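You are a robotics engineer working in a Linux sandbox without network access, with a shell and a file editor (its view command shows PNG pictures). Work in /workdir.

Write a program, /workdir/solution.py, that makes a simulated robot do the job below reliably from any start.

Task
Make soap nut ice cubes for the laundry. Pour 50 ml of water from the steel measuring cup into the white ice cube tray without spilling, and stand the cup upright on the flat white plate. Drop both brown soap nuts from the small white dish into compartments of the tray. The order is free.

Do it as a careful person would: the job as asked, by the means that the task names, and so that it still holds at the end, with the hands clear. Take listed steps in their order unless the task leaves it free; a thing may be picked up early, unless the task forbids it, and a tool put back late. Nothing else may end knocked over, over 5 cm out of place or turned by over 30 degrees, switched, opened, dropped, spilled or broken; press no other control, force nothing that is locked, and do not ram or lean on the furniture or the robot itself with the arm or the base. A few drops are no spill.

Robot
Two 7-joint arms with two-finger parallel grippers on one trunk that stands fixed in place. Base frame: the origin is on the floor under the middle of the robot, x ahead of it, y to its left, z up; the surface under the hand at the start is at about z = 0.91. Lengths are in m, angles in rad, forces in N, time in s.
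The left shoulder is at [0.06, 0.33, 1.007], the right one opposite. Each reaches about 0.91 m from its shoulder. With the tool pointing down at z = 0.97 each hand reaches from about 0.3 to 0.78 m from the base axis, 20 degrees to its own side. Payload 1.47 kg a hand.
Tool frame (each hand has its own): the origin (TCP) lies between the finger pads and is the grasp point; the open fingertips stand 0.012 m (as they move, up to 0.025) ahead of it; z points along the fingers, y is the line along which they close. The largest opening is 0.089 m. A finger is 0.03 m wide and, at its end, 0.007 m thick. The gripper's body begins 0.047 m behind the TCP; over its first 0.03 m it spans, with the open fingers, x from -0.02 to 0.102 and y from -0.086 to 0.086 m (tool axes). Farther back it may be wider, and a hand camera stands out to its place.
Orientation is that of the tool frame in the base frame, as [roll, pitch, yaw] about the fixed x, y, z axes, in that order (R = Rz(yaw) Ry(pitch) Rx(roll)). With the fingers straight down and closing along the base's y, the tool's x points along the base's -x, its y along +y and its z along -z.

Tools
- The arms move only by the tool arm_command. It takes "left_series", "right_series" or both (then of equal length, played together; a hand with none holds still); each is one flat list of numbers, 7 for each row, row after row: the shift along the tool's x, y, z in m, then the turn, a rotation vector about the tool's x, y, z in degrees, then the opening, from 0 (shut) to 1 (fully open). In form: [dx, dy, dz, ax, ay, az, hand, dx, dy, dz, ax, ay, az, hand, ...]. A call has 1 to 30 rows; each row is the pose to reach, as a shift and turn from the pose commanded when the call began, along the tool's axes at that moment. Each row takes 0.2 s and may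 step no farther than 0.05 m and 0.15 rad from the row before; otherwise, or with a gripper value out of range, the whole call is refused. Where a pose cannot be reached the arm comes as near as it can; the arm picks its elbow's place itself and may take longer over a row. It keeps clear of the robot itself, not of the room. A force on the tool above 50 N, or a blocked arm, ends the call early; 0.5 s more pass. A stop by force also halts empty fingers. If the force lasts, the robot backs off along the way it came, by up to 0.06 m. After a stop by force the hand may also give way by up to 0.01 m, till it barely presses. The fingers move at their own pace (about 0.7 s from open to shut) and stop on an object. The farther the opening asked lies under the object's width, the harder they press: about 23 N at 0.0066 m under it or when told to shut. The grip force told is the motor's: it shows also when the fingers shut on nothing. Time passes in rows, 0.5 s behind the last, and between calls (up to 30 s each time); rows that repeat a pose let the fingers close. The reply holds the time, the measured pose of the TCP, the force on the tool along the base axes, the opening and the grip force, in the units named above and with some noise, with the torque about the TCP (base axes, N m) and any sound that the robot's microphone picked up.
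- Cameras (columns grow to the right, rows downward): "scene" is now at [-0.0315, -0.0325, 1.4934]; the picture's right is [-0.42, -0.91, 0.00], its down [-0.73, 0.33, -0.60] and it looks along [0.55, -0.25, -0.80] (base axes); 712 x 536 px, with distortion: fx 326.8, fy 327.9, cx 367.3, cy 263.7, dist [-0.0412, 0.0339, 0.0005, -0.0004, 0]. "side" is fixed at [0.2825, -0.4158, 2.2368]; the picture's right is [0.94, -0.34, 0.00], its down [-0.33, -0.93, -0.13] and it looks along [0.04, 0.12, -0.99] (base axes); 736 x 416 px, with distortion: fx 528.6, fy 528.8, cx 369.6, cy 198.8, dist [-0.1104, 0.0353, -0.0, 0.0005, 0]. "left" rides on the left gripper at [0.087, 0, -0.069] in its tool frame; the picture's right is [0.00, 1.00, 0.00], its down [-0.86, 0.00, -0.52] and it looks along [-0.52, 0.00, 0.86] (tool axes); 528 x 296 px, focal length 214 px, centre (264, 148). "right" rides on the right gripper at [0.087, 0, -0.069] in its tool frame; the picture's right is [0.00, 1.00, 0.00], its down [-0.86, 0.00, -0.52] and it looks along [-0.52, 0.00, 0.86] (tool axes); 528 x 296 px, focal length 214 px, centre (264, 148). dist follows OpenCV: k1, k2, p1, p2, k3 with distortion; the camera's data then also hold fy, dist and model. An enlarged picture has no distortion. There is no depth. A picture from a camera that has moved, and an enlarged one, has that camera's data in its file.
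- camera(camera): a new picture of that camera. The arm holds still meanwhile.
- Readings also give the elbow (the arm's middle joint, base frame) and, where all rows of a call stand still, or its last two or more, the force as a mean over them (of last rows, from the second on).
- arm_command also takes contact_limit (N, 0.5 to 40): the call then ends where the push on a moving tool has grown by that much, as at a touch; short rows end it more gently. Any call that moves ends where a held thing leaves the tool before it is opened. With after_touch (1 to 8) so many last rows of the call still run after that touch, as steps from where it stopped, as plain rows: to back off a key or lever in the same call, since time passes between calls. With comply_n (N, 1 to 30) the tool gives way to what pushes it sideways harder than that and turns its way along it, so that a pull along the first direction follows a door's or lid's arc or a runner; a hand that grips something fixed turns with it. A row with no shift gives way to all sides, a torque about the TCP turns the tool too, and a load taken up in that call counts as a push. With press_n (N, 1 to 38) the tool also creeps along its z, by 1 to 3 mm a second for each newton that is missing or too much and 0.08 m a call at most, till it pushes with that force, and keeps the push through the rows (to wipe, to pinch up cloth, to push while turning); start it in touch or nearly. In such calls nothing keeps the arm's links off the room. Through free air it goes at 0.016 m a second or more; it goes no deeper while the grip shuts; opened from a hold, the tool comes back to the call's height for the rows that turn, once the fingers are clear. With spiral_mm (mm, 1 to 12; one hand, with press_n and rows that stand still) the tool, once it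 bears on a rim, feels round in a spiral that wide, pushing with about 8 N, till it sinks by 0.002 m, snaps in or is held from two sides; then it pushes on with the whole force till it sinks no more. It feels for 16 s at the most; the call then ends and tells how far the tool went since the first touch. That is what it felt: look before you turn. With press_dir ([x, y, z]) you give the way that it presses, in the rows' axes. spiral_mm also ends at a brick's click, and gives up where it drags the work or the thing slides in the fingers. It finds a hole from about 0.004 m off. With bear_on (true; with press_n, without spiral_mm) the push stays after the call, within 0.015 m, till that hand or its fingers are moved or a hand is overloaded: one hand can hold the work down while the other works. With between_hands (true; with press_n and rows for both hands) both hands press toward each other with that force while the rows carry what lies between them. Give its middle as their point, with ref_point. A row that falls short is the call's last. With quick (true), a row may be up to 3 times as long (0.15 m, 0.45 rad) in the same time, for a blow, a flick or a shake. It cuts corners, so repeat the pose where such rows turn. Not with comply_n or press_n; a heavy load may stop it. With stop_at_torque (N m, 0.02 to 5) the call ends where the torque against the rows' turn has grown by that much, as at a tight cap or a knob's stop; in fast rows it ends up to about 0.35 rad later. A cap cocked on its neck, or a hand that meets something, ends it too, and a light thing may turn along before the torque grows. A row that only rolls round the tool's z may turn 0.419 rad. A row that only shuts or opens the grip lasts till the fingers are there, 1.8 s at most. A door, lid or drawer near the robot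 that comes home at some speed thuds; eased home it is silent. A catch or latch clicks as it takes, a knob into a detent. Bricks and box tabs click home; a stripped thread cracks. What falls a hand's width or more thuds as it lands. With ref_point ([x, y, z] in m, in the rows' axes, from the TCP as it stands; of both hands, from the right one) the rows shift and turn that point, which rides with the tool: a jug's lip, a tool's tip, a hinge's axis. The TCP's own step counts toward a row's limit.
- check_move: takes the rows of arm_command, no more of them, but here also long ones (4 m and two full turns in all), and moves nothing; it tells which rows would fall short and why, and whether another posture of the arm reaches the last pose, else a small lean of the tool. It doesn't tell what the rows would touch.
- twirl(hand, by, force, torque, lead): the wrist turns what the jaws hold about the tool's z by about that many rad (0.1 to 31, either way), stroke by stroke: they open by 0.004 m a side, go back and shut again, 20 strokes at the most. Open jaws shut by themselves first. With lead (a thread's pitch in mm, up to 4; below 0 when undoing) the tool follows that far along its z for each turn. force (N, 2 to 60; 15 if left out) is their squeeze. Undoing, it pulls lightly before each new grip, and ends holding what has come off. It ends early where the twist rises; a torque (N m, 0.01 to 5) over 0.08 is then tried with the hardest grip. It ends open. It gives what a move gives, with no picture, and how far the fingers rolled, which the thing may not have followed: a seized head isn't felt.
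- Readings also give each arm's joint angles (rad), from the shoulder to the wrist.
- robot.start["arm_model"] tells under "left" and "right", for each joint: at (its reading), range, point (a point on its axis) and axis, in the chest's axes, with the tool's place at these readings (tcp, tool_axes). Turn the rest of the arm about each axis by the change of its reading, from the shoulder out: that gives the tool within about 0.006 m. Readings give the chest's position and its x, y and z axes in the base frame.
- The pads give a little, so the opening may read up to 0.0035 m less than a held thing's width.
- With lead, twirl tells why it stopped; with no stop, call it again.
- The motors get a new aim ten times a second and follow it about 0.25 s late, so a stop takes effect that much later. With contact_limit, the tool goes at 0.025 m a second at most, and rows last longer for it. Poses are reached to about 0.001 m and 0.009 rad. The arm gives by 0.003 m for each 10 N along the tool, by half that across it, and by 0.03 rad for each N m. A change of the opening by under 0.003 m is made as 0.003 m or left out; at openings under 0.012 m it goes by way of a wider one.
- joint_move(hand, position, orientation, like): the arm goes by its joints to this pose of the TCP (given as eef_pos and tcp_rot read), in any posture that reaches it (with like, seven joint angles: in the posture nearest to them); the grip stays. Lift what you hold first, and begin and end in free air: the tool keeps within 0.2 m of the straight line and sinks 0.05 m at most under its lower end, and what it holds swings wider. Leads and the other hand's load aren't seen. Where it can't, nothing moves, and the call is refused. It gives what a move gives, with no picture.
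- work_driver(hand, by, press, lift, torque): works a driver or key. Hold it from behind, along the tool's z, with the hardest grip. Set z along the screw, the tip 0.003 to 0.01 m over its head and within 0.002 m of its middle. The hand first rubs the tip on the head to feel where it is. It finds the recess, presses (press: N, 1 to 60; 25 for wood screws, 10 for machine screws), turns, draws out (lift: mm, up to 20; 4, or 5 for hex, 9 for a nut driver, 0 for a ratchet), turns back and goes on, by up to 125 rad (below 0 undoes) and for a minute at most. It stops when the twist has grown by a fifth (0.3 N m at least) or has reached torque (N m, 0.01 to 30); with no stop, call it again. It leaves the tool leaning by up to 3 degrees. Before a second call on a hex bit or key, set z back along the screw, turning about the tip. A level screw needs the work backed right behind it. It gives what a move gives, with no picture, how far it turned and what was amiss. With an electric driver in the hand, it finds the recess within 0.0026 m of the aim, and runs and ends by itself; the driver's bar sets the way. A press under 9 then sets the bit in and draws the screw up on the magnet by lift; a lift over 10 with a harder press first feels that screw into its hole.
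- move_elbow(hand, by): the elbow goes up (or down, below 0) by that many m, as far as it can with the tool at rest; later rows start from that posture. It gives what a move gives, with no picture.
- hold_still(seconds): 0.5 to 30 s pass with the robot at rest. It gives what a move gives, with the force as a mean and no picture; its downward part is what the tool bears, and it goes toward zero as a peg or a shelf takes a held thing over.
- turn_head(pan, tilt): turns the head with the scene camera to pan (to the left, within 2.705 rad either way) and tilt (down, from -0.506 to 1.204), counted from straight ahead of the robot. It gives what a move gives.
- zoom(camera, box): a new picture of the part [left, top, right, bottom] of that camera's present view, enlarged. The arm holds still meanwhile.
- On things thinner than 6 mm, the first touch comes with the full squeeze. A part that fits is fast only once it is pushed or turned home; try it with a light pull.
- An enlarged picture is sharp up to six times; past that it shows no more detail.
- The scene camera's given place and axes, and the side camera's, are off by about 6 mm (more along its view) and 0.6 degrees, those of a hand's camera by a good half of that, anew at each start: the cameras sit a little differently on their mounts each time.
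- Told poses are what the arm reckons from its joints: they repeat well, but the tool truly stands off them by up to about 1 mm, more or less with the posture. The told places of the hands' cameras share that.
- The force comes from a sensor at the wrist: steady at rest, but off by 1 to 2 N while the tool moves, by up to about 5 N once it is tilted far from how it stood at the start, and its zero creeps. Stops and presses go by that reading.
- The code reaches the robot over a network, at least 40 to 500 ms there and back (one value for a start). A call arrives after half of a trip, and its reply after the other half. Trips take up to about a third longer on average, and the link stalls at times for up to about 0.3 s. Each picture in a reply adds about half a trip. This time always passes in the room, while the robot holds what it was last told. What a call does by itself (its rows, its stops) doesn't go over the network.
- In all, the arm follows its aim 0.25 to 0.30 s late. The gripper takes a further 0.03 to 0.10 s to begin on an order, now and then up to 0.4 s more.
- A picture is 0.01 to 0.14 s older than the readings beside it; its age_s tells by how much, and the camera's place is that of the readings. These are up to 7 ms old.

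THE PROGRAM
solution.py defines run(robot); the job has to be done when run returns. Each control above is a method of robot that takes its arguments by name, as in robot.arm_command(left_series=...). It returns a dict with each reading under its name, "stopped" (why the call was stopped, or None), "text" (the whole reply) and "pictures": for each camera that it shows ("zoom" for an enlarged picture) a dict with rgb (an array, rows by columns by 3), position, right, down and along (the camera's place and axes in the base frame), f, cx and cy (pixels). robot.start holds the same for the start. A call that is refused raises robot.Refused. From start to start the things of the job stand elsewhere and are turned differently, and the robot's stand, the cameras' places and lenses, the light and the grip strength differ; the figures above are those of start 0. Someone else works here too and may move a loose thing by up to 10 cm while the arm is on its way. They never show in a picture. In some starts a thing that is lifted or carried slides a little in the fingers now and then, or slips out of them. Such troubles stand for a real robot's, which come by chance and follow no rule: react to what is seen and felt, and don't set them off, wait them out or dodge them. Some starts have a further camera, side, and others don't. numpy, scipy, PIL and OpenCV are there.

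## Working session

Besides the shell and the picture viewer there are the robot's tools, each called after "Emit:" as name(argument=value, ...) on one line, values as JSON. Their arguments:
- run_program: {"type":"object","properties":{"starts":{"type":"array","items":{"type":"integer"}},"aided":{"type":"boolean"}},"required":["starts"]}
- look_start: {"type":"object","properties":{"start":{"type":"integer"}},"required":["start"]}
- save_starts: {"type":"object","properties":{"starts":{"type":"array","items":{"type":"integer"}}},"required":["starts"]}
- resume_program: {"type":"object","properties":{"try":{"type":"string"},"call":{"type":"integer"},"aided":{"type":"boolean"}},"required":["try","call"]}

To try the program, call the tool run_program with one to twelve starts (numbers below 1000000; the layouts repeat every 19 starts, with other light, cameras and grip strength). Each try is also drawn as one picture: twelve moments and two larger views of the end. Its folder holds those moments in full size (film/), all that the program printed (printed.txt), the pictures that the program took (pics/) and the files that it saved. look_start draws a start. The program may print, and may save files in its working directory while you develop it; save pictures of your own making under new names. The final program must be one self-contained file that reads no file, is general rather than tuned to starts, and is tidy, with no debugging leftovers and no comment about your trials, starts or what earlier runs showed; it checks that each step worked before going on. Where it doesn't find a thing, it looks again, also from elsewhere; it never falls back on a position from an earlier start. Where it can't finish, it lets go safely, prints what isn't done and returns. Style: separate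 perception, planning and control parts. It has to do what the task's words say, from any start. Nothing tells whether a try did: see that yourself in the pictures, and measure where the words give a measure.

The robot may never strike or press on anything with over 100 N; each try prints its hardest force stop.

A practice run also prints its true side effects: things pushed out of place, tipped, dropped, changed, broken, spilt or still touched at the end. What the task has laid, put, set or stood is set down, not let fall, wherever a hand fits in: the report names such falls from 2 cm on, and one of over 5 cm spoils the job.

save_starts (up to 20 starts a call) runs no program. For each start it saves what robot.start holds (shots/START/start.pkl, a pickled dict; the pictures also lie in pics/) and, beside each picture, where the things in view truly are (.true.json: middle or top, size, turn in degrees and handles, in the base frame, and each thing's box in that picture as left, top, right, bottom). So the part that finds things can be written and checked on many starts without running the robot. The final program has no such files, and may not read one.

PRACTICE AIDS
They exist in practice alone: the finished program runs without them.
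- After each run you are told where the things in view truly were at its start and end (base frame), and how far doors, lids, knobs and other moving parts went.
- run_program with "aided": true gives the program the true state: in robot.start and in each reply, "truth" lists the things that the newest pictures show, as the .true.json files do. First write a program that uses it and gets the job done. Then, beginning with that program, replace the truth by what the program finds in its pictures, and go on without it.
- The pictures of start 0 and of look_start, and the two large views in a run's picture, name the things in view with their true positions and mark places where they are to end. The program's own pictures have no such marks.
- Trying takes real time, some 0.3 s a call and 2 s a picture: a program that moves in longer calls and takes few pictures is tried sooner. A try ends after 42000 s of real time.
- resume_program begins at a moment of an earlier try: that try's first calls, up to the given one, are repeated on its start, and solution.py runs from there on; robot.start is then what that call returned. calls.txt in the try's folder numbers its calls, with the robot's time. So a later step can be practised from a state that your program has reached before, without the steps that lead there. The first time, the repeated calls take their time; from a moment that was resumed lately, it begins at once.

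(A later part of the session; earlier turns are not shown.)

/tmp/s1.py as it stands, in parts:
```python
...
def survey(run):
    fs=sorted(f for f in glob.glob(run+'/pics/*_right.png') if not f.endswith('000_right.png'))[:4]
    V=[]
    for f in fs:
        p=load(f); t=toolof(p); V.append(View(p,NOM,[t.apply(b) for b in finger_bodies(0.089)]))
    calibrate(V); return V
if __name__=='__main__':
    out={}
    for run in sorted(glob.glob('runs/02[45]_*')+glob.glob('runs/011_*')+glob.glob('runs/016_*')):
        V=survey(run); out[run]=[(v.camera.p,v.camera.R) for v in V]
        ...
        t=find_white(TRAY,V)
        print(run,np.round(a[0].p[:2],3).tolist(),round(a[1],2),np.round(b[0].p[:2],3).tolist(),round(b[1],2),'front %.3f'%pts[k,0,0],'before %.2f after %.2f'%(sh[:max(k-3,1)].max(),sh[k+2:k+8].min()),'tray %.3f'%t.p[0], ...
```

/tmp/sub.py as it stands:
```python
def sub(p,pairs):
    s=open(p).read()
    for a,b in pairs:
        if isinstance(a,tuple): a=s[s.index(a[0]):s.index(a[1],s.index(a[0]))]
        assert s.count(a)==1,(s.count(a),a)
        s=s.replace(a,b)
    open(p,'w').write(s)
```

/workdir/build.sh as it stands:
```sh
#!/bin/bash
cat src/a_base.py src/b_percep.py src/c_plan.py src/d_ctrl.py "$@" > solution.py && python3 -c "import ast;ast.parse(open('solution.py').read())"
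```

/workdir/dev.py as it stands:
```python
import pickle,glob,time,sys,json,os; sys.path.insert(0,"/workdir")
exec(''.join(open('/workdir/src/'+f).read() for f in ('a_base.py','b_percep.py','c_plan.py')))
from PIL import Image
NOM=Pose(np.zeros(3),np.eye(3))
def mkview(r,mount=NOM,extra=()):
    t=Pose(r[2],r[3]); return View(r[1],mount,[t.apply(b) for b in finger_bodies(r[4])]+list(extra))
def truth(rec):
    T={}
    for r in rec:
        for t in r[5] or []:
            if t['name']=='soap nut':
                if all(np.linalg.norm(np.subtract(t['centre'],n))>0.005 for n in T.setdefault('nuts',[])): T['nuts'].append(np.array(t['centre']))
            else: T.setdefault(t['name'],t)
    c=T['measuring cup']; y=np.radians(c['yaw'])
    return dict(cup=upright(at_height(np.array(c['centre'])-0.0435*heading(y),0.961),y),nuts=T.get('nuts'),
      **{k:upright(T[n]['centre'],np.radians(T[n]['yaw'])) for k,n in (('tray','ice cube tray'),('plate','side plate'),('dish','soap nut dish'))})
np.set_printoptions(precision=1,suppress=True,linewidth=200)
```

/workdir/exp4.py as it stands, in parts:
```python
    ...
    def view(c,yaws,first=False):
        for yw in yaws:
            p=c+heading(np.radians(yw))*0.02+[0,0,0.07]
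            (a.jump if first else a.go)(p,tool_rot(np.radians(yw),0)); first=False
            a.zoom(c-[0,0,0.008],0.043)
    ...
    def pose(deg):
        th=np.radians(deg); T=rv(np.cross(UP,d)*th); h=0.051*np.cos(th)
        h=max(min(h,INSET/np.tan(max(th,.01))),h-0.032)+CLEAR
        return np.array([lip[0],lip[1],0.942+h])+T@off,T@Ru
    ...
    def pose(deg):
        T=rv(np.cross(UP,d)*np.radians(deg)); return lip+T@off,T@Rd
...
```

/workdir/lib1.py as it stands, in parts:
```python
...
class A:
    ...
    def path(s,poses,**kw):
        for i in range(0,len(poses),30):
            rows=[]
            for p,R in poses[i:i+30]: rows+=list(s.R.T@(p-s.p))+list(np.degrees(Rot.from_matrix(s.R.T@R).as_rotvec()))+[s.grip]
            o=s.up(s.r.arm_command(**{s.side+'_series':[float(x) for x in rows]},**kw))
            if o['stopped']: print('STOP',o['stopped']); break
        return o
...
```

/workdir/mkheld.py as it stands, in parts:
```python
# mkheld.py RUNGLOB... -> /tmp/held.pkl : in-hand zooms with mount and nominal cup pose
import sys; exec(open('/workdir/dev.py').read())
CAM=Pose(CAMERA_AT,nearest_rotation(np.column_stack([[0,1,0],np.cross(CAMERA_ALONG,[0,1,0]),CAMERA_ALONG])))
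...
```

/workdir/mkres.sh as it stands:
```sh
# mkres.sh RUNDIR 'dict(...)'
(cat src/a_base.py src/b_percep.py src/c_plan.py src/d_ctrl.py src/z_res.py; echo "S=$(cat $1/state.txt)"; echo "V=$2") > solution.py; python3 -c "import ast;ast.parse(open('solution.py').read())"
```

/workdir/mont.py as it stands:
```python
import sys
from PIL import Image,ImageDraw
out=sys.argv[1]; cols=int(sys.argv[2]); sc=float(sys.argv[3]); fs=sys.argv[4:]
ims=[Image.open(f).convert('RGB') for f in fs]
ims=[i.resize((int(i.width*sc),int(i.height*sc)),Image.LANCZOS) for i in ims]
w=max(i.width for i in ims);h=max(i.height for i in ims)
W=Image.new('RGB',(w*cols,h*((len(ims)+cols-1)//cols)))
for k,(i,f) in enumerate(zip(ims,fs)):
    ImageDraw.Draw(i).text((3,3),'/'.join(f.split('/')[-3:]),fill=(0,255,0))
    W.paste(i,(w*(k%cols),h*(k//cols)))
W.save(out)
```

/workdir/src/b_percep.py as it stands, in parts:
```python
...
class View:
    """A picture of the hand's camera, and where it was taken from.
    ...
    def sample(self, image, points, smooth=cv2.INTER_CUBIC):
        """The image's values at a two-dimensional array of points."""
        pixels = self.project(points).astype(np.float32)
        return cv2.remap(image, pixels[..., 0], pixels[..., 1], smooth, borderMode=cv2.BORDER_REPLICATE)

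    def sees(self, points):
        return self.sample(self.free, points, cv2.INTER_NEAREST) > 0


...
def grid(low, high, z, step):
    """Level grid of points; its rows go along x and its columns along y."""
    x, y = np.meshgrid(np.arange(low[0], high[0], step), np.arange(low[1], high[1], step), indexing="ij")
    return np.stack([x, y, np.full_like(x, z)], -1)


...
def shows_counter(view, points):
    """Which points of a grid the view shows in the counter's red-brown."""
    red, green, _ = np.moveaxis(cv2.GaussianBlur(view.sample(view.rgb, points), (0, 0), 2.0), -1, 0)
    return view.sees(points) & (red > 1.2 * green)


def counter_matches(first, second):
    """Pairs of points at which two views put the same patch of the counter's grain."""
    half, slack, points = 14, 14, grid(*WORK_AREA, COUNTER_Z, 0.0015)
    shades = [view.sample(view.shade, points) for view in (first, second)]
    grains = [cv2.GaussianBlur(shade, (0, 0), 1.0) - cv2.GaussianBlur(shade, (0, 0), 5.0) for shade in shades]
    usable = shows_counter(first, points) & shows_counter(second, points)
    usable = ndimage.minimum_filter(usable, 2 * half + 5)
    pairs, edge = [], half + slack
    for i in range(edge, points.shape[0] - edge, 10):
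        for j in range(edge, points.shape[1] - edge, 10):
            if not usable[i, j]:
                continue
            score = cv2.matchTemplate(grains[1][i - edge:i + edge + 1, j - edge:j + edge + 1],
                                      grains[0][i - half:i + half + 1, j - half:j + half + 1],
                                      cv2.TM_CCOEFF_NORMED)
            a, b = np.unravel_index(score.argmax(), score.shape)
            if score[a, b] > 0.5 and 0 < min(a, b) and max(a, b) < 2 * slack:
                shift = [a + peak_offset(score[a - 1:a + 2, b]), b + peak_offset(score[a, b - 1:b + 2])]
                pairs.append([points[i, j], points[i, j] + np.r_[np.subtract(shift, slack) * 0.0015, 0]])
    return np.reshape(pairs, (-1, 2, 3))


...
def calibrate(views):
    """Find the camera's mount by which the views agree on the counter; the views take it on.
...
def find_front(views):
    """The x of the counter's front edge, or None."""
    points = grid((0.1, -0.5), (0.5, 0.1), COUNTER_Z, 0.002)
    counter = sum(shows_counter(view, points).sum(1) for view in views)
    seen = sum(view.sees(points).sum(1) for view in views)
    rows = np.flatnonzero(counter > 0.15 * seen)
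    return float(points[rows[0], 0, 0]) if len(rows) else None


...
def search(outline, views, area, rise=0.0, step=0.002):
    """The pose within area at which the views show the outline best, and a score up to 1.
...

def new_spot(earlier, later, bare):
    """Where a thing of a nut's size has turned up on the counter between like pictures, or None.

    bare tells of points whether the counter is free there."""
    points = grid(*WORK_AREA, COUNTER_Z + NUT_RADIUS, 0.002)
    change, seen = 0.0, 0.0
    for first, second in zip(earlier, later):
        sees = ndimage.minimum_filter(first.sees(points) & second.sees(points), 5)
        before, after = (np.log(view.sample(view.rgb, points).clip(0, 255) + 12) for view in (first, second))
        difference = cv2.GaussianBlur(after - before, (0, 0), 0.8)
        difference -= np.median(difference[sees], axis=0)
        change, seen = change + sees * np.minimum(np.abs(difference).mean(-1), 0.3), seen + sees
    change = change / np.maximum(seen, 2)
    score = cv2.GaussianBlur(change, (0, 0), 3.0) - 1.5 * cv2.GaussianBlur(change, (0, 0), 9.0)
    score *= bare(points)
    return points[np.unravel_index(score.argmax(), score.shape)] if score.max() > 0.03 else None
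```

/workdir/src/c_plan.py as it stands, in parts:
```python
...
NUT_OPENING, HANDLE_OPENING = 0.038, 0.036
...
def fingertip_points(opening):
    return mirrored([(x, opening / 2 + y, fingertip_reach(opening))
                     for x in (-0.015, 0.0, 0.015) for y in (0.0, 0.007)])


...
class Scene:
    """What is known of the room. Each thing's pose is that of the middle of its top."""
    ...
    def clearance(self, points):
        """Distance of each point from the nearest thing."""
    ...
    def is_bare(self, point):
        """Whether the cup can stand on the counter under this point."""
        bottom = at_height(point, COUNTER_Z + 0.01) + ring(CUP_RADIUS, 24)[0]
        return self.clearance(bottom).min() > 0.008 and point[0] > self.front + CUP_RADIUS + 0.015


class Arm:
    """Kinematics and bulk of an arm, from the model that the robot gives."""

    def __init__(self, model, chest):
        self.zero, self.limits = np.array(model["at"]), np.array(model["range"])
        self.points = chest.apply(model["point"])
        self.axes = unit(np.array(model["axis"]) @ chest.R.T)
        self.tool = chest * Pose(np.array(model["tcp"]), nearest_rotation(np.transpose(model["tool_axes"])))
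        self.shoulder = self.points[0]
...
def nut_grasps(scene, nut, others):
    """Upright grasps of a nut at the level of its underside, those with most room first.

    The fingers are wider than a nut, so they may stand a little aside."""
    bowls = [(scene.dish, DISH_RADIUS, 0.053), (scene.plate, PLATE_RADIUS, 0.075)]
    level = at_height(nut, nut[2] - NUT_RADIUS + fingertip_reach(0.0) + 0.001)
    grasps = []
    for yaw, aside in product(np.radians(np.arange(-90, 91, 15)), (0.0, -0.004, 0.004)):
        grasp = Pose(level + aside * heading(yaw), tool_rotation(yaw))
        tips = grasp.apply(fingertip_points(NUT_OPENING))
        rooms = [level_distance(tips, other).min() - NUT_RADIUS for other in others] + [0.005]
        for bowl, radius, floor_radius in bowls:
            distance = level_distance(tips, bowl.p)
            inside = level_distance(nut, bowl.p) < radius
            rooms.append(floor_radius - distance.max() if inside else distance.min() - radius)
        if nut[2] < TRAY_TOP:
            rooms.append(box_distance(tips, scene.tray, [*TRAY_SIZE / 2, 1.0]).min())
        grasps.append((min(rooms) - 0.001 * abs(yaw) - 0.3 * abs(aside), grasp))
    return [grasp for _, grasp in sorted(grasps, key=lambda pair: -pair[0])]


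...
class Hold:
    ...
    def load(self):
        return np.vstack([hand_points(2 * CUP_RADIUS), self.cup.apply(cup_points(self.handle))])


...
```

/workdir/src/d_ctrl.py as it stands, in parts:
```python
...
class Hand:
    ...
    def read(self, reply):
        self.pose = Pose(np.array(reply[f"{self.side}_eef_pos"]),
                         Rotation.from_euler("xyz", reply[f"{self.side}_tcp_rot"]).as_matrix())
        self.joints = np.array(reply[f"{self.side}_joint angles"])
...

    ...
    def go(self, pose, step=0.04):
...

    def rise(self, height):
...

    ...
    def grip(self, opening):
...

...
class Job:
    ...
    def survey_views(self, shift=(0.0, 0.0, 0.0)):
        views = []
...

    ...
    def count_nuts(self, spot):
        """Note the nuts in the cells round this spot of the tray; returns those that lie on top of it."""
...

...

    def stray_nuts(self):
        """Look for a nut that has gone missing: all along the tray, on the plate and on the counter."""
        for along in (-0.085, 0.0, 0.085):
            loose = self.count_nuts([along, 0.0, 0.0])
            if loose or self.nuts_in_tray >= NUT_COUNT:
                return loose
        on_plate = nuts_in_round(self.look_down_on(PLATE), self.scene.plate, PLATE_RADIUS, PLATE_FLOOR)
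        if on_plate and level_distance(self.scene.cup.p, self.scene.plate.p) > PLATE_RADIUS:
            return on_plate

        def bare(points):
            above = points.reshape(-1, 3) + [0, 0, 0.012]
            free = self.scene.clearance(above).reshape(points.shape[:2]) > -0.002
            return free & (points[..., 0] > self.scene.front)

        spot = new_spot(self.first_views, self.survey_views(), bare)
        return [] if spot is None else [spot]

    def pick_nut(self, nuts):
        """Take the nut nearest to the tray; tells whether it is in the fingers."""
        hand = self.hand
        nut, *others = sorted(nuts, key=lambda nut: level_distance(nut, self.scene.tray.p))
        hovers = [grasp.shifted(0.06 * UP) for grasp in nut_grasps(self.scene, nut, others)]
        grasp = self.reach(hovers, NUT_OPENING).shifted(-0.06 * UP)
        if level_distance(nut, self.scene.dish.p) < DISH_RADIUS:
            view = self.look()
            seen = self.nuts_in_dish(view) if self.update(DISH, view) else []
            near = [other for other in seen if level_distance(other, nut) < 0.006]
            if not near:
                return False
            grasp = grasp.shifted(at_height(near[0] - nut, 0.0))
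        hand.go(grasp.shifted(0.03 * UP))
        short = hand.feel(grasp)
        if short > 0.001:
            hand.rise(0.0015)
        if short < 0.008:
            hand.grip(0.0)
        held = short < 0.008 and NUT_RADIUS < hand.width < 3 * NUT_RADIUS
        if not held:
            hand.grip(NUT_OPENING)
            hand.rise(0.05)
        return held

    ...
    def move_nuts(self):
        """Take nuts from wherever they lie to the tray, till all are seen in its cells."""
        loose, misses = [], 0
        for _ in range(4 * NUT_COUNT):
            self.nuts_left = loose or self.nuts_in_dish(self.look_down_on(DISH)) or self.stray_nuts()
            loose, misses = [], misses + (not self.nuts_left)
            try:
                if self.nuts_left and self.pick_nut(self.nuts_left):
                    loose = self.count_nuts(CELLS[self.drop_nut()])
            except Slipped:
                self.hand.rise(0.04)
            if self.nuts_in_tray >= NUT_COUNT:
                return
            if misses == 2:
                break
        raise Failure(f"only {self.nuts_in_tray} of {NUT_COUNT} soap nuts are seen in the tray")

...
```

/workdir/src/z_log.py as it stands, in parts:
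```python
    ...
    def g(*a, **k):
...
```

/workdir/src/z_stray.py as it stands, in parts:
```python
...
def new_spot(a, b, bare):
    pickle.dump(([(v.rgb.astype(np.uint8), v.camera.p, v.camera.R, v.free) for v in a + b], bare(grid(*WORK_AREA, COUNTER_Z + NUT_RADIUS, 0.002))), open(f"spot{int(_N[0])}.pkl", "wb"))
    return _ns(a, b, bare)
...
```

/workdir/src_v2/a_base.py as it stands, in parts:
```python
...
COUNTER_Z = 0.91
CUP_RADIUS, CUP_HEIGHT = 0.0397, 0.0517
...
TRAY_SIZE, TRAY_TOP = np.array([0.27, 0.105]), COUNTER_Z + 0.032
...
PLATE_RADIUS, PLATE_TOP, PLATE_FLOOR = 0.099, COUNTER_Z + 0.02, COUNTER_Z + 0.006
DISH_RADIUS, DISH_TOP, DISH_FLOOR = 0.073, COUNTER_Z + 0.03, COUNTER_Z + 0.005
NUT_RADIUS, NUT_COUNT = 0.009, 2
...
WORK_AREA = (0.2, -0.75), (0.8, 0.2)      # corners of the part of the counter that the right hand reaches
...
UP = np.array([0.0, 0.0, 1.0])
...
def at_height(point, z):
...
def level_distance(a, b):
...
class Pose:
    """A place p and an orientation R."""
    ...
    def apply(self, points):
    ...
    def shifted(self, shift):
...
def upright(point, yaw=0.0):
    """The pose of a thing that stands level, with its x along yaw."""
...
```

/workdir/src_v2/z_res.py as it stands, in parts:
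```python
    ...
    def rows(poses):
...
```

```bash
cd /workdir && for s in 1054 1057; do echo == $s; grep -v "^update" runs/028_start$s/log.txt | cut -c1-140 | head -75; done; ls runs/028*/*.pkl
```

```text
== 1054
3.9 TIGHT ball 2 -0.002 [1.21, -0.52, -0.46, 1.68, -0.24, 1.93, -2.42]
19.2 calibrate() [(0.0061,-0.0007,0.0036|0),663]
19.2 find_wall() -0.5600
19.2 find_front() 0.2720
19.2 find_cup() [0.38, -0.242, 0.9617]
19.2 find_handle() [-2.6180,0.7362]
19.2 survey() 
25.3 nuts_in_round() [[0.5246, -0.0582, 0.924],[0.569, -0.0748, 0.924]]
27.3 nuts_in_round() [[0.5245, -0.0583, 0.924],[0.569, -0.075, 0.924]]
30.5 feel((0.5245,-0.0583,0.9410|0)) 0.0004
grip 0.000 -> 0.0173 at (0.5244,-0.0582,0.9414|0)
31.8 pick_nut([[0.5246, -0.0582, 0.924],[0.569, -0.0748, 0.924]]) True
grip 0.031 -> 0.0315 at (0.4510,-0.0624,0.9782|0)
grip 0.000 -> 0.0000 at (0.4510,-0.0615,0.9992|0)
LET FALL at [ 0.451 -0.062  0.979]
41.6 nuts_in_round() [[0.5691, -0.0747, 0.924]]
43.9 nuts_in_round() [[0.5694, -0.0748, 0.924]]
46.9 feel((0.5659,-0.0728,0.9410|-30)) 0.0006
grip 0.000 -> 0.0156 at (0.5663,-0.0729,0.9413|-30)
48.3 pick_nut([[0.5691, -0.0747, 0.924]]) True
54.6 feel((0.4088,-0.0646,0.9700|9)) 0.0004
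grip 0.029 -> 0.0289 at (0.4090,-0.0644,0.9703|9)
57.4 drop_nut() 2
59.2 nuts_at_tray() [[2],[]]
63.5 nuts_in_round() []
65.3 nuts_at_tray() [[2],[]]
67.3 nuts_at_tray() [[2],[]]
69.3 nuts_at_tray() [[2],[]]
73.1 nuts_in_round() []
86.2 new_spot() [0.464, -0.112, 0.919]
91.2 feel((0.4640,-0.1120,0.9360|15)) 0.0272
grip 0.038 -> 0.0380 at (0.4646,-0.1117,0.9641|15)
94.8 pick_nut([[0.464, -0.112, 0.919]]) False
99.0 nuts_in_round() []
100.8 nuts_at_tray() [[2],[]]
102.8 nuts_at_tray() [[2],[]]
104.9 nuts_at_tray() [[2],[]]
108.5 nuts_in_round() []
121.8 new_spot() [0.462, -0.112, 0.919]
126.6 feel((0.4620,-0.1120,0.9360|15)) 0.0304
grip 0.038 -> 0.0380 at (0.4627,-0.1116,0.9674|15)
130.3 pick_nut([[0.462, -0.112, 0.919]]) False
134.5 nuts_in_round() []
136.3 nuts_at_tray() [[2],[]]
138.3 nuts_at_tray() [[2],[]]
140.4 nuts_at_tray() [[2],[]]
144.0 nuts_in_round() []
157.1 new_spot() [0.462, -0.114, 0.919]
162.4 feel((0.4580,-0.1140,0.9360|0)) 0.0303
grip 0.038 -> 0.0384 at (0.4584,-0.1136,0.9670|-0)
166.1 pick_nut([[0.462, -0.114, 0.919]]) False
170.3 nuts_in_round() []
172.1 nuts_at_tray() [[2],[]]
174.1 nuts_at_tray() [[2],[]]
176.1 nuts_at_tray() [[2],[]]
179.9 nuts_in_round() []
193.3 new_spot() [0.464, -0.114, 0.919]
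198.2 feel((0.4640,-0.1140,0.9360|15)) 0.0305
grip 0.038 -> 0.0376 at (0.4644,-0.1143,0.9674|15)
201.8 pick_nut([[0.464, -0.114, 0.919]]) False
206.0 nuts_in_round() []
207.8 nuts_at_tray() [[2],[]]
209.8 nuts_at_tray() [[2],[]]
211.8 nuts_at_tray() [[2],[]]
215.5 nuts_in_round() []
228.8 new_spot() [0.462, -0.116, 0.919]
234.2 feel((0.4620,-0.1160,0.9360|0)) 0.0270
grip 0.038 -> 0.0384 at (0.4617,-0.1159,0.9649|0)
238.1 pick_nut([[0.462, -0.116, 0.919]]) False
242.5 nuts_in_round() []
244.2 nuts_at_tray() [[2],[]]
246.2 nuts_at_tray() [[2],[]]
248.3 nuts_at_tray() [[2],[]]
252.1 nuts_in_round() []
265.4 new_spot() [0.462, -0.116, 0.919]
== 1057
4.2 TIGHT ball 4 -0.014 [0.81, -0.65, -0.25, 1.79, -0.16, 1.98, -2.6]
21.4 calibrate() [(0.0010,-0.0026,-0.0046|0),380]
21.4 find_wall() -0.5600
21.4 find_front() 0.2700
21.4 find_cup() [0.338, -0.402, 0.9617]
21.4 find_handle() [-1.8850,0.4137]
21.4 survey() 
27.7 nuts_in_round() [[0.5263, -0.0614, 0.924],[0.5692, -0.074, 0.924]]
30.1 nuts_in_round() [[0.5265, -0.0612, 0.924],[0.5691, -0.0745, 0.924]]
33.9 feel((0.5265,-0.0612,0.9410|0)) 0.0008
grip 0.000 -> 0.0182 at (0.5272,-0.0610,0.9411|-0)
35.3 pick_nut([[0.5263, -0.0614, 0.924],[0.5692, -0.074, 0.924]]) True
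grip 0.032 -> 0.0315 at (0.4367,-0.0778,0.9791|-0)
grip 0.000 -> 0.0000 at (0.4368,-0.0774,0.9986|-0)
LET FALL at [ 0.436 -0.078  0.979]
46.4 nuts_in_round() [[0.5687, -0.0743, 0.924]]
48.9 nuts_in_round() [[0.5692, -0.074, 0.924]]
52.7 feel((0.5658,-0.0720,0.9410|-30)) 0.0008
grip 0.000 -> 0.0156 at (0.5664,-0.0721,0.9417|-30)
54.3 pick_nut([[0.5687, -0.0743, 0.924]]) True
61.3 feel((0.4235,-0.0809,0.9700|-0)) 0.0011
grip 0.030 -> 0.0300 at (0.4231,-0.0801,0.9691|-0)
64.2 drop_nut() 10
66.2 nuts_at_tray() [[10],[]]
71.4 nuts_in_round() []
76.4 nuts_at_tray() [[10],[]]
78.9 nuts_at_tray() [[10],[]]
84.7 nuts_at_tray() [[10,10],[]]
84.7 move_nuts() 
runs/028_start1046/spot116.pkl
runs/028_start1046/spot149.pkl
runs/028_start1046/spot184.pkl
runs/028_start1046/spot216.pkl
runs/028_start1046/spot247.pkl
runs/028_start1046/spot84.pkl
runs/028_start1052/spot105.pkl
runs/028_start1054/spot121.pkl
runs/028_start1054/spot157.pkl
runs/028_start1054/spot193.pkl
runs/028_start1054/spot228.pkl
runs/028_start1054/spot265.pkl
runs/028_start1054/spot303.pkl
runs/028_start1054/spot339.pkl
runs/028_start1054/spot375.pkl
runs/028_start1054/spot412.pkl
runs/028_start1054/spot448.pkl
runs/028_start1054/spot484.pkl
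runs/028_start1054/spot86.pkl
```

```bash
cd /workdir
python3 mont.py v/a.png 2 1.3 $(ls runs/028_start1046/pics/*_right.png | sed -n 2,5p); cat > /tmp/s4.py <<'E'
src=open('/tmp/s1.py').read().split("if __name__")[0]; exec(src)
for run in ['runs/028_start1046','runs/025_start1032','runs/025_start1030','runs/011_start17']:
    V=survey(run); points = grid((0.1, -0.5), (0.5, 0.1), COUNTER_Z, 0.002)
    c=sum(shows_counter(v,points).sum(1) for v in V); s=sum(v.sees(points).sum(1) for v in V)
    print(run,(100*c/np.maximum(s,1))[::5].round().astype(int).tolist())
E
python3 /tmp/s4.py
```

```text
runs/028_start1046 [20, 12, 21, 11, 10, 9, 8, 9, 10, 12, 16, 21, 65, 82, 65, 49, 36, 32, 30, 28, 27, 27, 26, 30, 36, 54, 74, 91, 99, 100, 98, 92, 89, 85, 83, 81, 68, 56, 47, 26]
runs/025_start1032 [3, 1, 0, 1, 0, 0, 0, 0, 1, 1, 2, 1, 1, 0, 0, 0, 0, 1, 2, 2, 5, 4, 7, 33, 33, 34, 35, 37, 38, 40, 42, 43, 61, 85, 100, 100, 100, 100, 100, 100]
runs/025_start1030 [0, 0, 0, 0, 0, 0, 0, 0, 0, 0, 0, 0, 0, 0, 0, 0, 0, 1, 71, 46, 22, 22, 21, 21, 19, 18, 17, 17, 16, 18, 17, 24, 47, 72, 80, 84, 82, 80, 80, 77]
runs/011_start17 [0, 0, 0, 0, 0, 0, 0, 0, 0, 0, 0, 0, 0, 0, 0, 0, 0, 7, 47, 28, 23, 21, 20, 18, 17, 13, 12, 11, 12, 17, 27, 56, 77, 87, 94, 93, 90, 87, 84, 82]
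```

View /workdir/v/a.png

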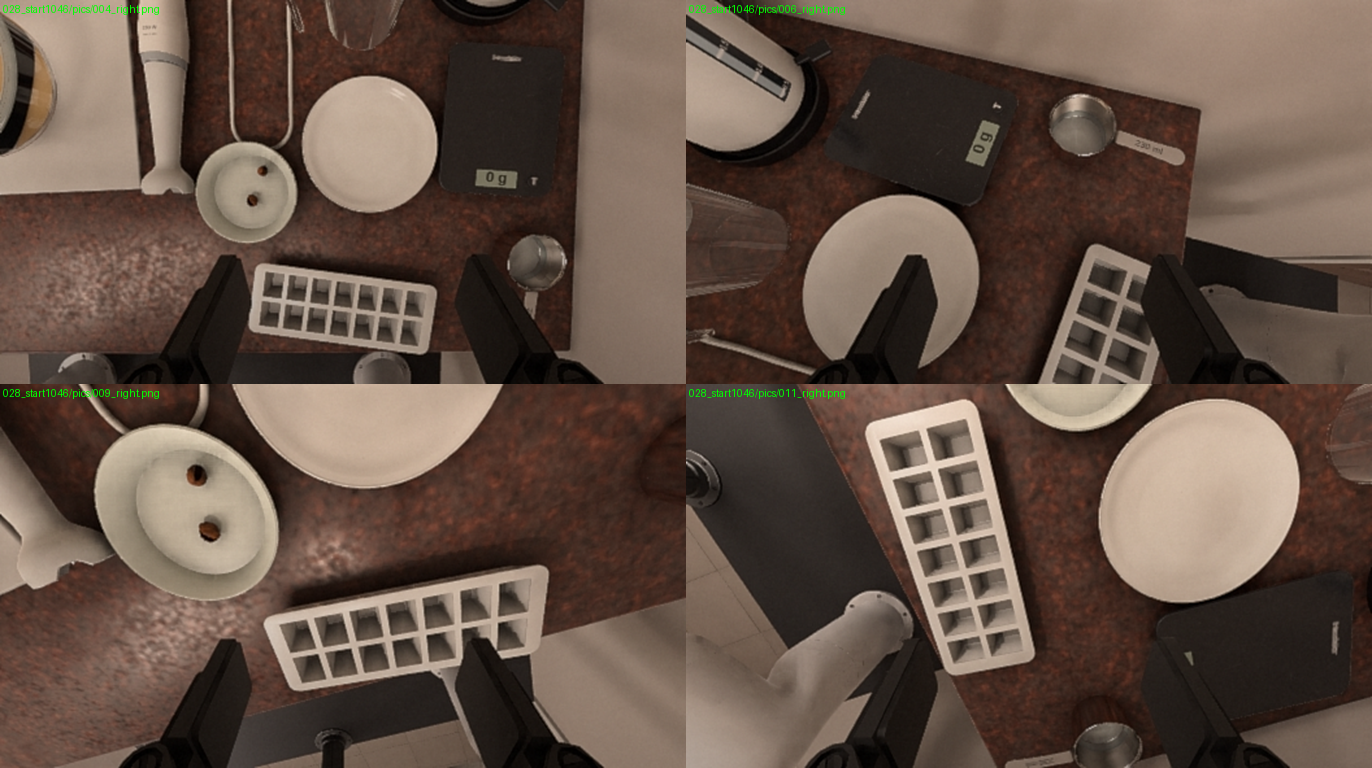

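```bash
cd /workdir && python3 - <<'E'
exec(open('/tmp/sub.py').read())
sub('src/b_percep.py',[
(('''    red, green, _ = np.moveaxis(cv2.GaussianBlur(view.sample(view.rgb, points), (0, 0), 2.0), -1, 0)
    return''','''def counter_matches'''),
'''    white = view.rgb[view.shade >= np.percentile(view.shade, 90)].mean(0)
    red, green, _ = np.moveaxis(cv2.GaussianBlur(view.sample(view.rgb, points) / white, (0, 0), 2.0), -1, 0)
    return view.sees(points) & (red > 1.18 * green)


'''),
('''    rows = np.flatnonzero(counter > 0.15 * seen)
    return float(points[rows[0], 0, 0]) if len(rows) else None
''','''    share = ndimage.minimum_filter1d(counter / np.maximum(seen, 1), 11)
    return float(points[(share > 0.1).argmax(), 0, 0]) - 0.01 if share.max() > 0.5 else None
'''),
])
E
cat > /tmp/s4.py <<'E'
import re
src=open('/tmp/s1.py').read().split("if __name__")[0].replace("calibrate(V); return V","global AG; AG=calibrate(V); return V"); exec(src)
for run in sorted(glob.glob('runs/02[458]_*')+glob.glob('runs/011_*')+glob.glob('runs/016_*')):
    V=survey(run); points = grid((0.1, -0.5), (0.5, 0.1), COUNTER_Z, 0.002)
    c=sum(shows_counter(v,points).sum(1) for v in V); s=sum(v.sees(points).sum(1) for v in V); sh=c/np.maximum(s,1)
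    f=find_front(V); k=int((f-0.1)/0.002); old=re.search(r'calibrate\(\) \[(.*),(\d+)\]',open(run+'/log.txt').read())
    print(run[5:],'front %.3f'%f,'before %.2f after %.2f'%(sh[:k-3].max(),sh[k+3:k+14].min()),'agree',AG[1],old.group(2),np.round(AG[0].p*1000,1),old.group(1),flush=True)
E
python3 /tmp/s4.py
```

```text
011_start0 front 0.222 before 0.00 after 0.92 agree 287 295 [ 1.1  2.5 -3.6] (0.0012,0.0024,-0.0036|1)
011_start10 front 0.322 before 0.01 after 0.33 agree 412 341 [ 1.9 -1.2  6. ] (0.0019,-0.0011,0.0059|-0)
011_start12 front 0.270 before 0.00 after 0.68 agree 380 385 [ -1.3  -2.4 -11.4] (-0.0013,-0.0024,-0.0114|0)
011_start17 front 0.272 before 0.00 after 0.25 agree 227 201 [0.8 1.8 1.4] (0.0008,0.0018,0.0013|-0)
011_start3 front 0.274 before 0.00 after 0.37 agree 388 299 [ 1.  -2.7 -4.3] (0.0010,-0.0024,-0.0042|0)
011_start9 front 0.270 before 0.00 after 0.82 agree 704 720 [ 0.4  1.9 -2.1] (0.0004,0.0019,-0.0021|0)
016_start1008 front 0.224 before 0.00 after 0.42 agree 411 407 [ 1.9  1.4 -9.2] (0.0019,0.0014,-0.0092|-0)
016_start1010 front 0.270 before 0.00 after 0.42 agree 404 380 [-2.5  1.1  2.2] (-0.0025,0.0011,0.0021|-0)
016_start1016 front 0.270 before 0.00 after 0.81 agree 684 662 [-1.4 -3.2 -4.7] (-0.0014,-0.0032,-0.0047|0)
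024_start1012 front 0.224 before 0.00 after 0.92 agree 276 268 [-3.4  1.9  1.1] (-0.0033,0.0018,0.0011|-0)
024_start1018 front 0.226 before 0.00 after 0.27 agree 323 333 [-2.1 -3.8 -5.1] (-0.0020,-0.0039,-0.0051|-0)
024_start1021 front 0.222 before 0.00 after 0.71 agree 371 376 [-0.1 -0.4  4.2] (-0.0001,-0.0004,0.0041|-0)
024_start1035 front 0.272 before 0.00 after 0.84 agree 657 678 [ 1.5 -1.2  0.5] (0.0015,-0.0012,0.0005|0)
025_start1026 front 0.224 before 0.00 after 0.89 agree 243 227 [ 3.4  0.8 -5.5] (0.0034,0.0008,-0.0055|0)
025_start1027 front 0.224 before 0.00 after 0.39 agree 393 379 [ 0.6 -0.2  2.8] (0.0006,-0.0002,0.0028|-0)
025_start1028 front 0.224 before 0.00 after 0.34 agree 392 449 [ 2.  -0.2 -2.3] (0.0019,-0.0001,-0.0023|0)
025_start1029 front 0.272 before 0.00 after 0.38 agree 402 399 [ 1.7 -2.6 -2.9] (0.0017,-0.0026,-0.0029|-0)
025_start1030 front 0.272 before 0.00 after 0.28 agree 277 218 [-0.5 -0.   3.4] (-0.0006,0.0002,0.0033|-0)
025_start1032 front 0.326 before 0.00 after 0.32 agree 378 461 [-0.  -3.6 -1. ] (0.0000,-0.0043,-0.0007|-0)
025_start1033 front 0.276 before 0.00 after 0.33 agree 615 599 [ 0.5 -3.8  5.3] (0.0005,-0.0037,0.0053|0)
025_start1034 front 0.272 before 0.00 after 0.82 agree 163 145 [0.2 0.5 1.5] (0.0002,0.0005,0.0015|-0)
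025_start1036 front 0.322 before 0.00 after 0.33 agree 422 358 [-0.7  2.7  1.4] (-0.0008,0.0026,0.0015|0)
025_start1038 front 0.270 before 0.00 after 0.70 agree 351 343 [-1.3  3.3  0.8] (-0.0013,0.0033,0.0008|-0)
025_start1041 front 0.320 before 0.00 after 0.87 agree 130 124 [ 0.8 -1.5  2.1] (0.0009,-0.0015,0.0022|-0)
025_start1042 front 0.270 before 0.00 after 0.53 agree 332 328 [ 2.9 -1.  -3.4] (0.0029,-0.0010,-0.0034|0)
028_start1045 front 0.226 before 0.00 after 0.90 agree 246 211 [ 0.3 -0.1  3.5] (0.0003,-0.0000,0.0034|-0)
028_start1046 front 0.222 before 0.02 after 0.46 agree 392 451 [-4.  -4.5 -2.4] (-0.0038,-0.0046,-0.0023|0)
028_start1048 front 0.270 before 0.00 after 0.43 agree 397 380 [1.  0.2 1.7] (0.0010,0.0003,0.0017|-0)
028_start1052 front 0.276 before 0.00 after 0.33 agree 603 591 [-0.6 -2.9 -2.2] (-0.0006,-0.0029,-0.0022|0)
028_start1054 front 0.272 before 0.00 after 0.83 agree 684 663 [ 6.1 -0.7  3.6] (0.0061,-0.0007,0.0036|0)
028_start1057 front 0.270 before 0.00 after 0.72 agree 376 380 [ 1.  -2.6 -4.6] (0.0010,-0.0026,-0.0046|0)
```

```bash
cd /workdir && cat > /tmp/s5.py <<'E'
exec(open('/workdir/dev.py').read())
import inspect
def mk(r):
    v=View.__new__(View); v.rgb=r[0].astype(np.float32); v.camera=Pose(r[1],r[2]); v.free=r[3]; v.focal=F; v.centre=np.array([263.5,147.5]); return v
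TR={'1046':(0.376,-0.198),'1052':(0.456,-0.104),'1054':(0.463,-0.114)}
ims=[]
for f in sorted(glob.glob('runs/028_*/spot*.pkl')):
    s=f.split('start')[1][:4]; F=json.load(open(glob.glob(os.path.dirname(f)+'/pics/*_right.json')[0]))['f']
    R,bare=pickle.load(open(f,'rb')); V=[mk(r) for r in R]
    points = grid(*WORK_AREA, COUNTER_Z + NUT_RADIUS, 0.002); change, seen = 0.0, 0.0; per=[]
    for first, second in zip(V[:4], V[4:]):
        sees = ndimage.minimum_filter(first.sees(points) & second.sees(points), 5)
        before, after = (np.log(view.sample(view.rgb, points).clip(0, 255) + 12) for view in (first, second))
        d = cv2.GaussianBlur(after - before, (0, 0), 0.8); d -= np.median(d[sees], axis=0)
        change, seen = change + sees * np.minimum(np.abs(d).mean(-1), 0.3), seen + sees; per.append((before,after,sees))
    change = change / np.maximum(seen, 2)
    sc = (cv2.GaussianBlur(change, (0, 0), 3.0) - 1.5 * cv2.GaussianBlur(change, (0, 0), 9.0))*bare
    d=level_distance(points,TR[s]); near=(d<0.15)&(points[...,0]<0.5)
    k=np.unravel_index(np.where(near&(d>0.02),sc,0).argmax(),sc.shape)
    print(f[9:],'true %.3f'%sc[d<0.012].max(),'near false %.3f'%sc[k],points[k][:2].round(3).tolist(),'any false %.3f'%sc[d>0.02].max())
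    if f.endswith(('spot84.pkl','spot105.pkl','spot86.pkl')):
        i,j=np.unravel_index(d.argmin(),d.shape); cut=lambda a:cv2.resize(a[i-25:i+25,j-25:j+25][::-1,::-1].astype(np.float32),(160,160),interpolation=cv2.INTER_CUBIC)
        row=[cut(np.exp(x)-12)*1.8 for p in per for x in p[:2]]+[np.dstack([cut(sc)*3000]*3)]
        ims.append(np.hstack(row))
Image.fromarray(np.vstack(ims).clip(0,255).astype(np.uint8)).save('v/a.png')
E
python3 /tmp/s5.py
```

```text
start1046/spot116.pkl true 0.062 near false 0.022 [0.482, -0.176] any false 0.042
start1046/spot149.pkl true 0.032 near false 0.026 [0.468, -0.172] any false 0.035
start1046/spot184.pkl true 0.036 near false 0.024 [0.468, -0.174] any false 0.029
start1046/spot216.pkl true 0.030 near false 0.028 [0.466, -0.172] any false 0.042
start1046/spot247.pkl true 0.024 near false 0.024 [0.468, -0.174] any false 0.032
start1046/spot84.pkl true 0.048 near false 0.031 [0.472, -0.174] any false 0.036
start1052/spot105.pkl true 0.127 near false 0.001 [0.486, -0.206] any false 0.036
start1054/spot121.pkl true 0.103 near false 0.011 [0.448, -0.1] any false 0.026
start1054/spot157.pkl true 0.091 near false 0.018 [0.424, 0.03] any false 0.031
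start1054/spot193.pkl true 0.079 near false 0.024 [0.436, -0.046] any false 0.026
start1054/spot228.pkl true 0.073 near false 0.038 [0.362, -0.138] any false 0.038
start1054/spot265.pkl true 0.066 near false 0.029 [0.336, -0.102] any false 0.030
start1054/spot303.pkl true 0.069 near false 0.034 [0.432, -0.014] any false 0.034
start1054/spot339.pkl true 0.067 near false 0.033 [0.362, -0.138] any false 0.033
start1054/spot375.pkl true 0.064 near false 0.035 [0.364, -0.136] any false 0.035
start1054/spot412.pkl true 0.070 near false 0.035 [0.434, -0.014] any false 0.035
start1054/spot448.pkl true 0.068 near false 0.036 [0.364, -0.138] any false 0.036
start1054/spot484.pkl true 0.063 near false 0.061 [0.362, -0.138] any false 0.061
start1054/spot86.pkl true 0.102 near false 0.016 [0.448, -0.1] any false 0.034
```

View /workdir/v/a.png

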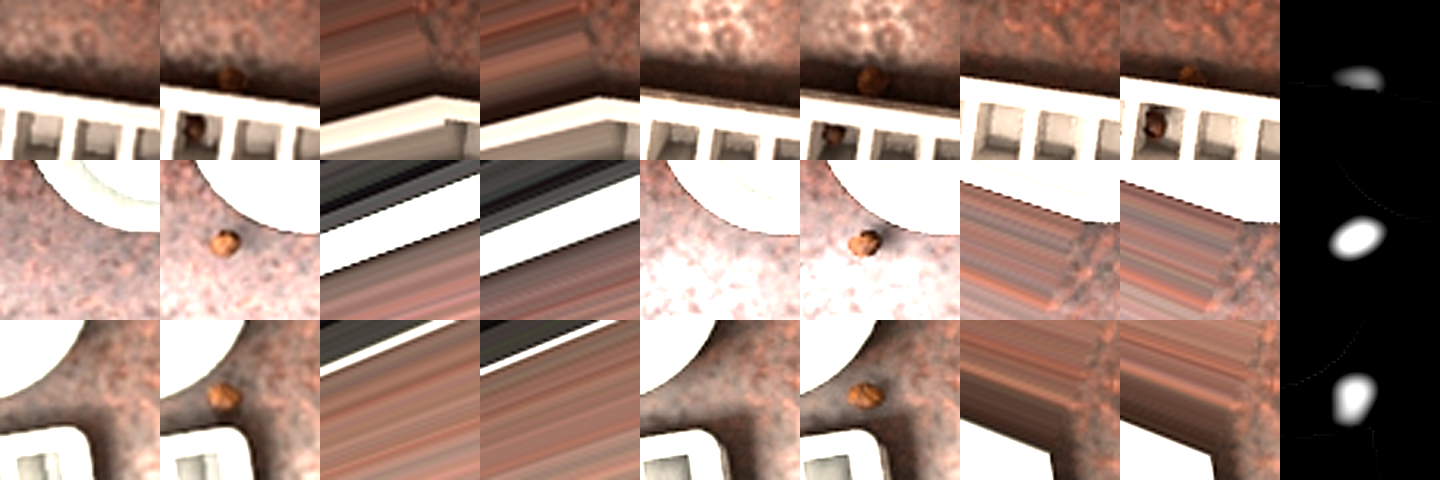

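```bash
cd /workdir && python3 - <<'E'
exec(open('/tmp/sub.py').read())
sub('src/b_percep.py',[
('''def new_spot(earlier, later, bare):
    """Where a thing of a nut's size has turned up on the counter between like pictures, or None.

    bare tells of points whether the counter is free there."""''','''def new_spot(earlier, later, possible):
    """Where a thing of a nut's size has turned up on the counter between like pictures, or None.

    possible tells of points whether it could lie there."""'''),
('''    score *= bare(points)
''','''    score *= possible(points.reshape(-1, 3)).reshape(score.shape)
'''),
('''if score.max() > 0.03 else None''','''if score.max() > 0.033 else None'''),
])
sub('src/c_plan.py',[
('''    """Upright grasps of a nut at the level of its underside, those with most room first.

    The fingers are wider than a nut, so they may stand a little aside."""''','''    """Upright poses with the open fingers beside a nut, down at its underside; most room first.

    Where the nut lies close to something, the fingers come down that much aside of it."""'''),
('''(0.0, -0.004, 0.004)):''','''np.linspace(-0.02, 0.02, 11)):'''),
('''class Arm:''','''class Arm:'''),
('''and point[0] > self.front + CUP_RADIUS + 0.015
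''','''and point[0] > self.front + CUP_RADIUS + 0.015

    def may_hold_fallen_nut(self, points):
        """Which points are on the free counter near the way from the dish to the tray."""
        dish, tray = self.dish.p, self.tray.p
        detour = level_distance(points, dish) + level_distance(points, tray) - level_distance(dish, tray)
        return (detour < 0.25) & (points[:, 0] > self.front) & (self.clearance(points) > -0.002)
'''),
])
sub('src/d_ctrl.py',[
(('''    def stray_nuts(self):''','''        on_plate = nuts_in_round'''),
'''    def search_tray(self):
        """Count the nuts all along the tray; returns those that lie on top of it."""
        for along in (-0.085, 0.0, 0.085):
            loose = self.count_nuts([along, 0.0, 0.0])
            if loose or self.nuts_in_tray >= NUT_COUNT:
                return loose
        return []

    def stray_nuts(self):
        """Look for a nut that has gone missing: on the tray, on the plate and on the counter."""
        loose = self.search_tray()
        if loose or self.nuts_in_tray >= NUT_COUNT:
            return loose
'''),
(('''
        def bare(points):''','''        return [] if spot is None'''),
'''        spot = new_spot(self.first_views, self.survey_views(), self.scene.may_hold_fallen_nut)
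'''),
('''            grasp = grasp.shifted(at_height(near[0] - nut, 0.0))
''','''            grasp, nut = grasp.shifted(at_height(near[0] - nut, 0.0)), near[0]
'''),
('''        if short < 0.008:
            hand.grip(0.0)
''','''        if short < 0.008:
            aside = (nut - grasp.p) @ grasp.R[:, 0]
            if abs(aside) > 0.006:
                hand.go(hand.pose.shifted((aside - 0.005 * np.sign(aside)) * grasp.R[:, 0]), step=0.003)
            hand.grip(0.0)
'''),
('''            except Slipped:
                self.hand.rise(0.04)
''','''            except Slipped:
                self.hand.rise(0.04)
                loose = self.search_tray()
'''),
])
E
sed -i 's/, bare(grid(\*WORK_AREA, COUNTER_Z + NUT_RADIUS, 0.002)))/, 1)/' src/z_stray.py
./build.sh src/z_log.py src/z_stray.py; cat > /tmp/s6.py <<'E'
exec(open('/workdir/dev.py').read())
for tray,dish,plate,nut in [((0.312,-0.244,-98),(0.486,-0.104),(0.555,-0.285),(0.376,-0.202)),((0.375,0.001,99),(0.536,-0.054),(0.605,-0.235),(0.464,-0.112)),((0.375,0.001,99),(0.536,-0.054),(0.605,-0.235),(0.569,-0.0748)),((0.375,0.001,99),(0.536,-0.054),(0.605,-0.235),(0.5246,-0.058))]:
    sc=Scene(-0.6,0.22,0.7,upright([*tray[:2],TRAY_TOP],np.radians(tray[2])),upright([*dish,DISH_TOP]),upright([*plate,PLATE_TOP]),None)
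    n=np.array([*nut,0.919]); t=time.time(); G=nut_grasps(sc,n,[])
    print([(round(np.degrees(g.yaw)),round(float((n-g.p)@g.R[:,0]),3),round(float(replace(sc,plate=None).clearance(g.apply(fingertip_points(NUT_OPENING))+0.006*UP).min()),4)) for g in G[:5]],round(time.time()-t,2))
E
python3 /tmp/s6.py
```

```text
[(0, -0.02, 0.0064), (-15, -0.02, 0.0068), (-15, -0.016, 0.0029), (0, -0.016, 0.0024), (-15, -0.012, -0.0011)] 0.01
[(15, 0.0, -0.0025), (30, -0.004, -0.0019), (0, 0.008, -0.002), (0, 0.004, -0.0041), (15, 0.004, -0.0039)] 0.01
[(-30, 0.016, -0.022), (-30, 0.012, -0.022), (-30, 0.02, -0.022), (-45, 0.02, -0.022), (-15, 0.02, -0.022)] 0.01
[(0, 0.0, -0.022), (-15, 0.0, -0.022), (15, 0.0, -0.022), (-30, 0.0, -0.022), (30, 0.0, -0.022)] 0.01
```

```bash
cd /workdir && python3 - <<'E'
exec(open('/tmp/sub.py').read())
sub('src/c_plan.py',[
('np.linspace(-0.02, 0.02, 11)):','np.linspace(-0.048, 0.048, 25)):'),
('(scene.dish, DISH_RADIUS, 0.053)','(scene.dish, DISH_RADIUS, 0.06)'),
('for other in others] + [0.005]','for other in others] + [0.003]'),
('grasps.append((min(rooms) - 0.001 * abs(yaw) - 0.3 * abs(aside), grasp))','grasps.append((5 * min(rooms) - 0.001 * abs(yaw) - 0.3 * abs(aside), grasp))'),
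('for _, grasp in sorted(grasps, key=lambda pair: -pair[0])]','for _, grasp in sorted(grasps, key=lambda pair: -pair[0])[:40]]'),
])
E
python3 /tmp/s6.py; ./build.sh src/z_log.py src/z_stray.py
```

```text
[(-15, -0.016, 0.0029), (0, -0.02, 0.0064), (-15, -0.02, 0.0068), (0, -0.024, 0.008), (-15, -0.024, 0.008)] 0.03
[(-75, -0.028, 0.0043), (-75, -0.032, 0.0069), (-90, -0.032, 0.0033), (90, 0.032, 0.0033), (-75, -0.036, 0.008)] 0.03
[(-30, 0.004, -0.022), (-30, 0.008, -0.022), (-45, 0.008, -0.022), (-15, 0.012, -0.022), (-30, 0.012, -0.022)] 0.03
[(0, 0.0, -0.022), (-15, 0.0, -0.022), (15, 0.0, -0.022), (-30, 0.0, -0.022), (30, 0.0, -0.022)] 0.03
```

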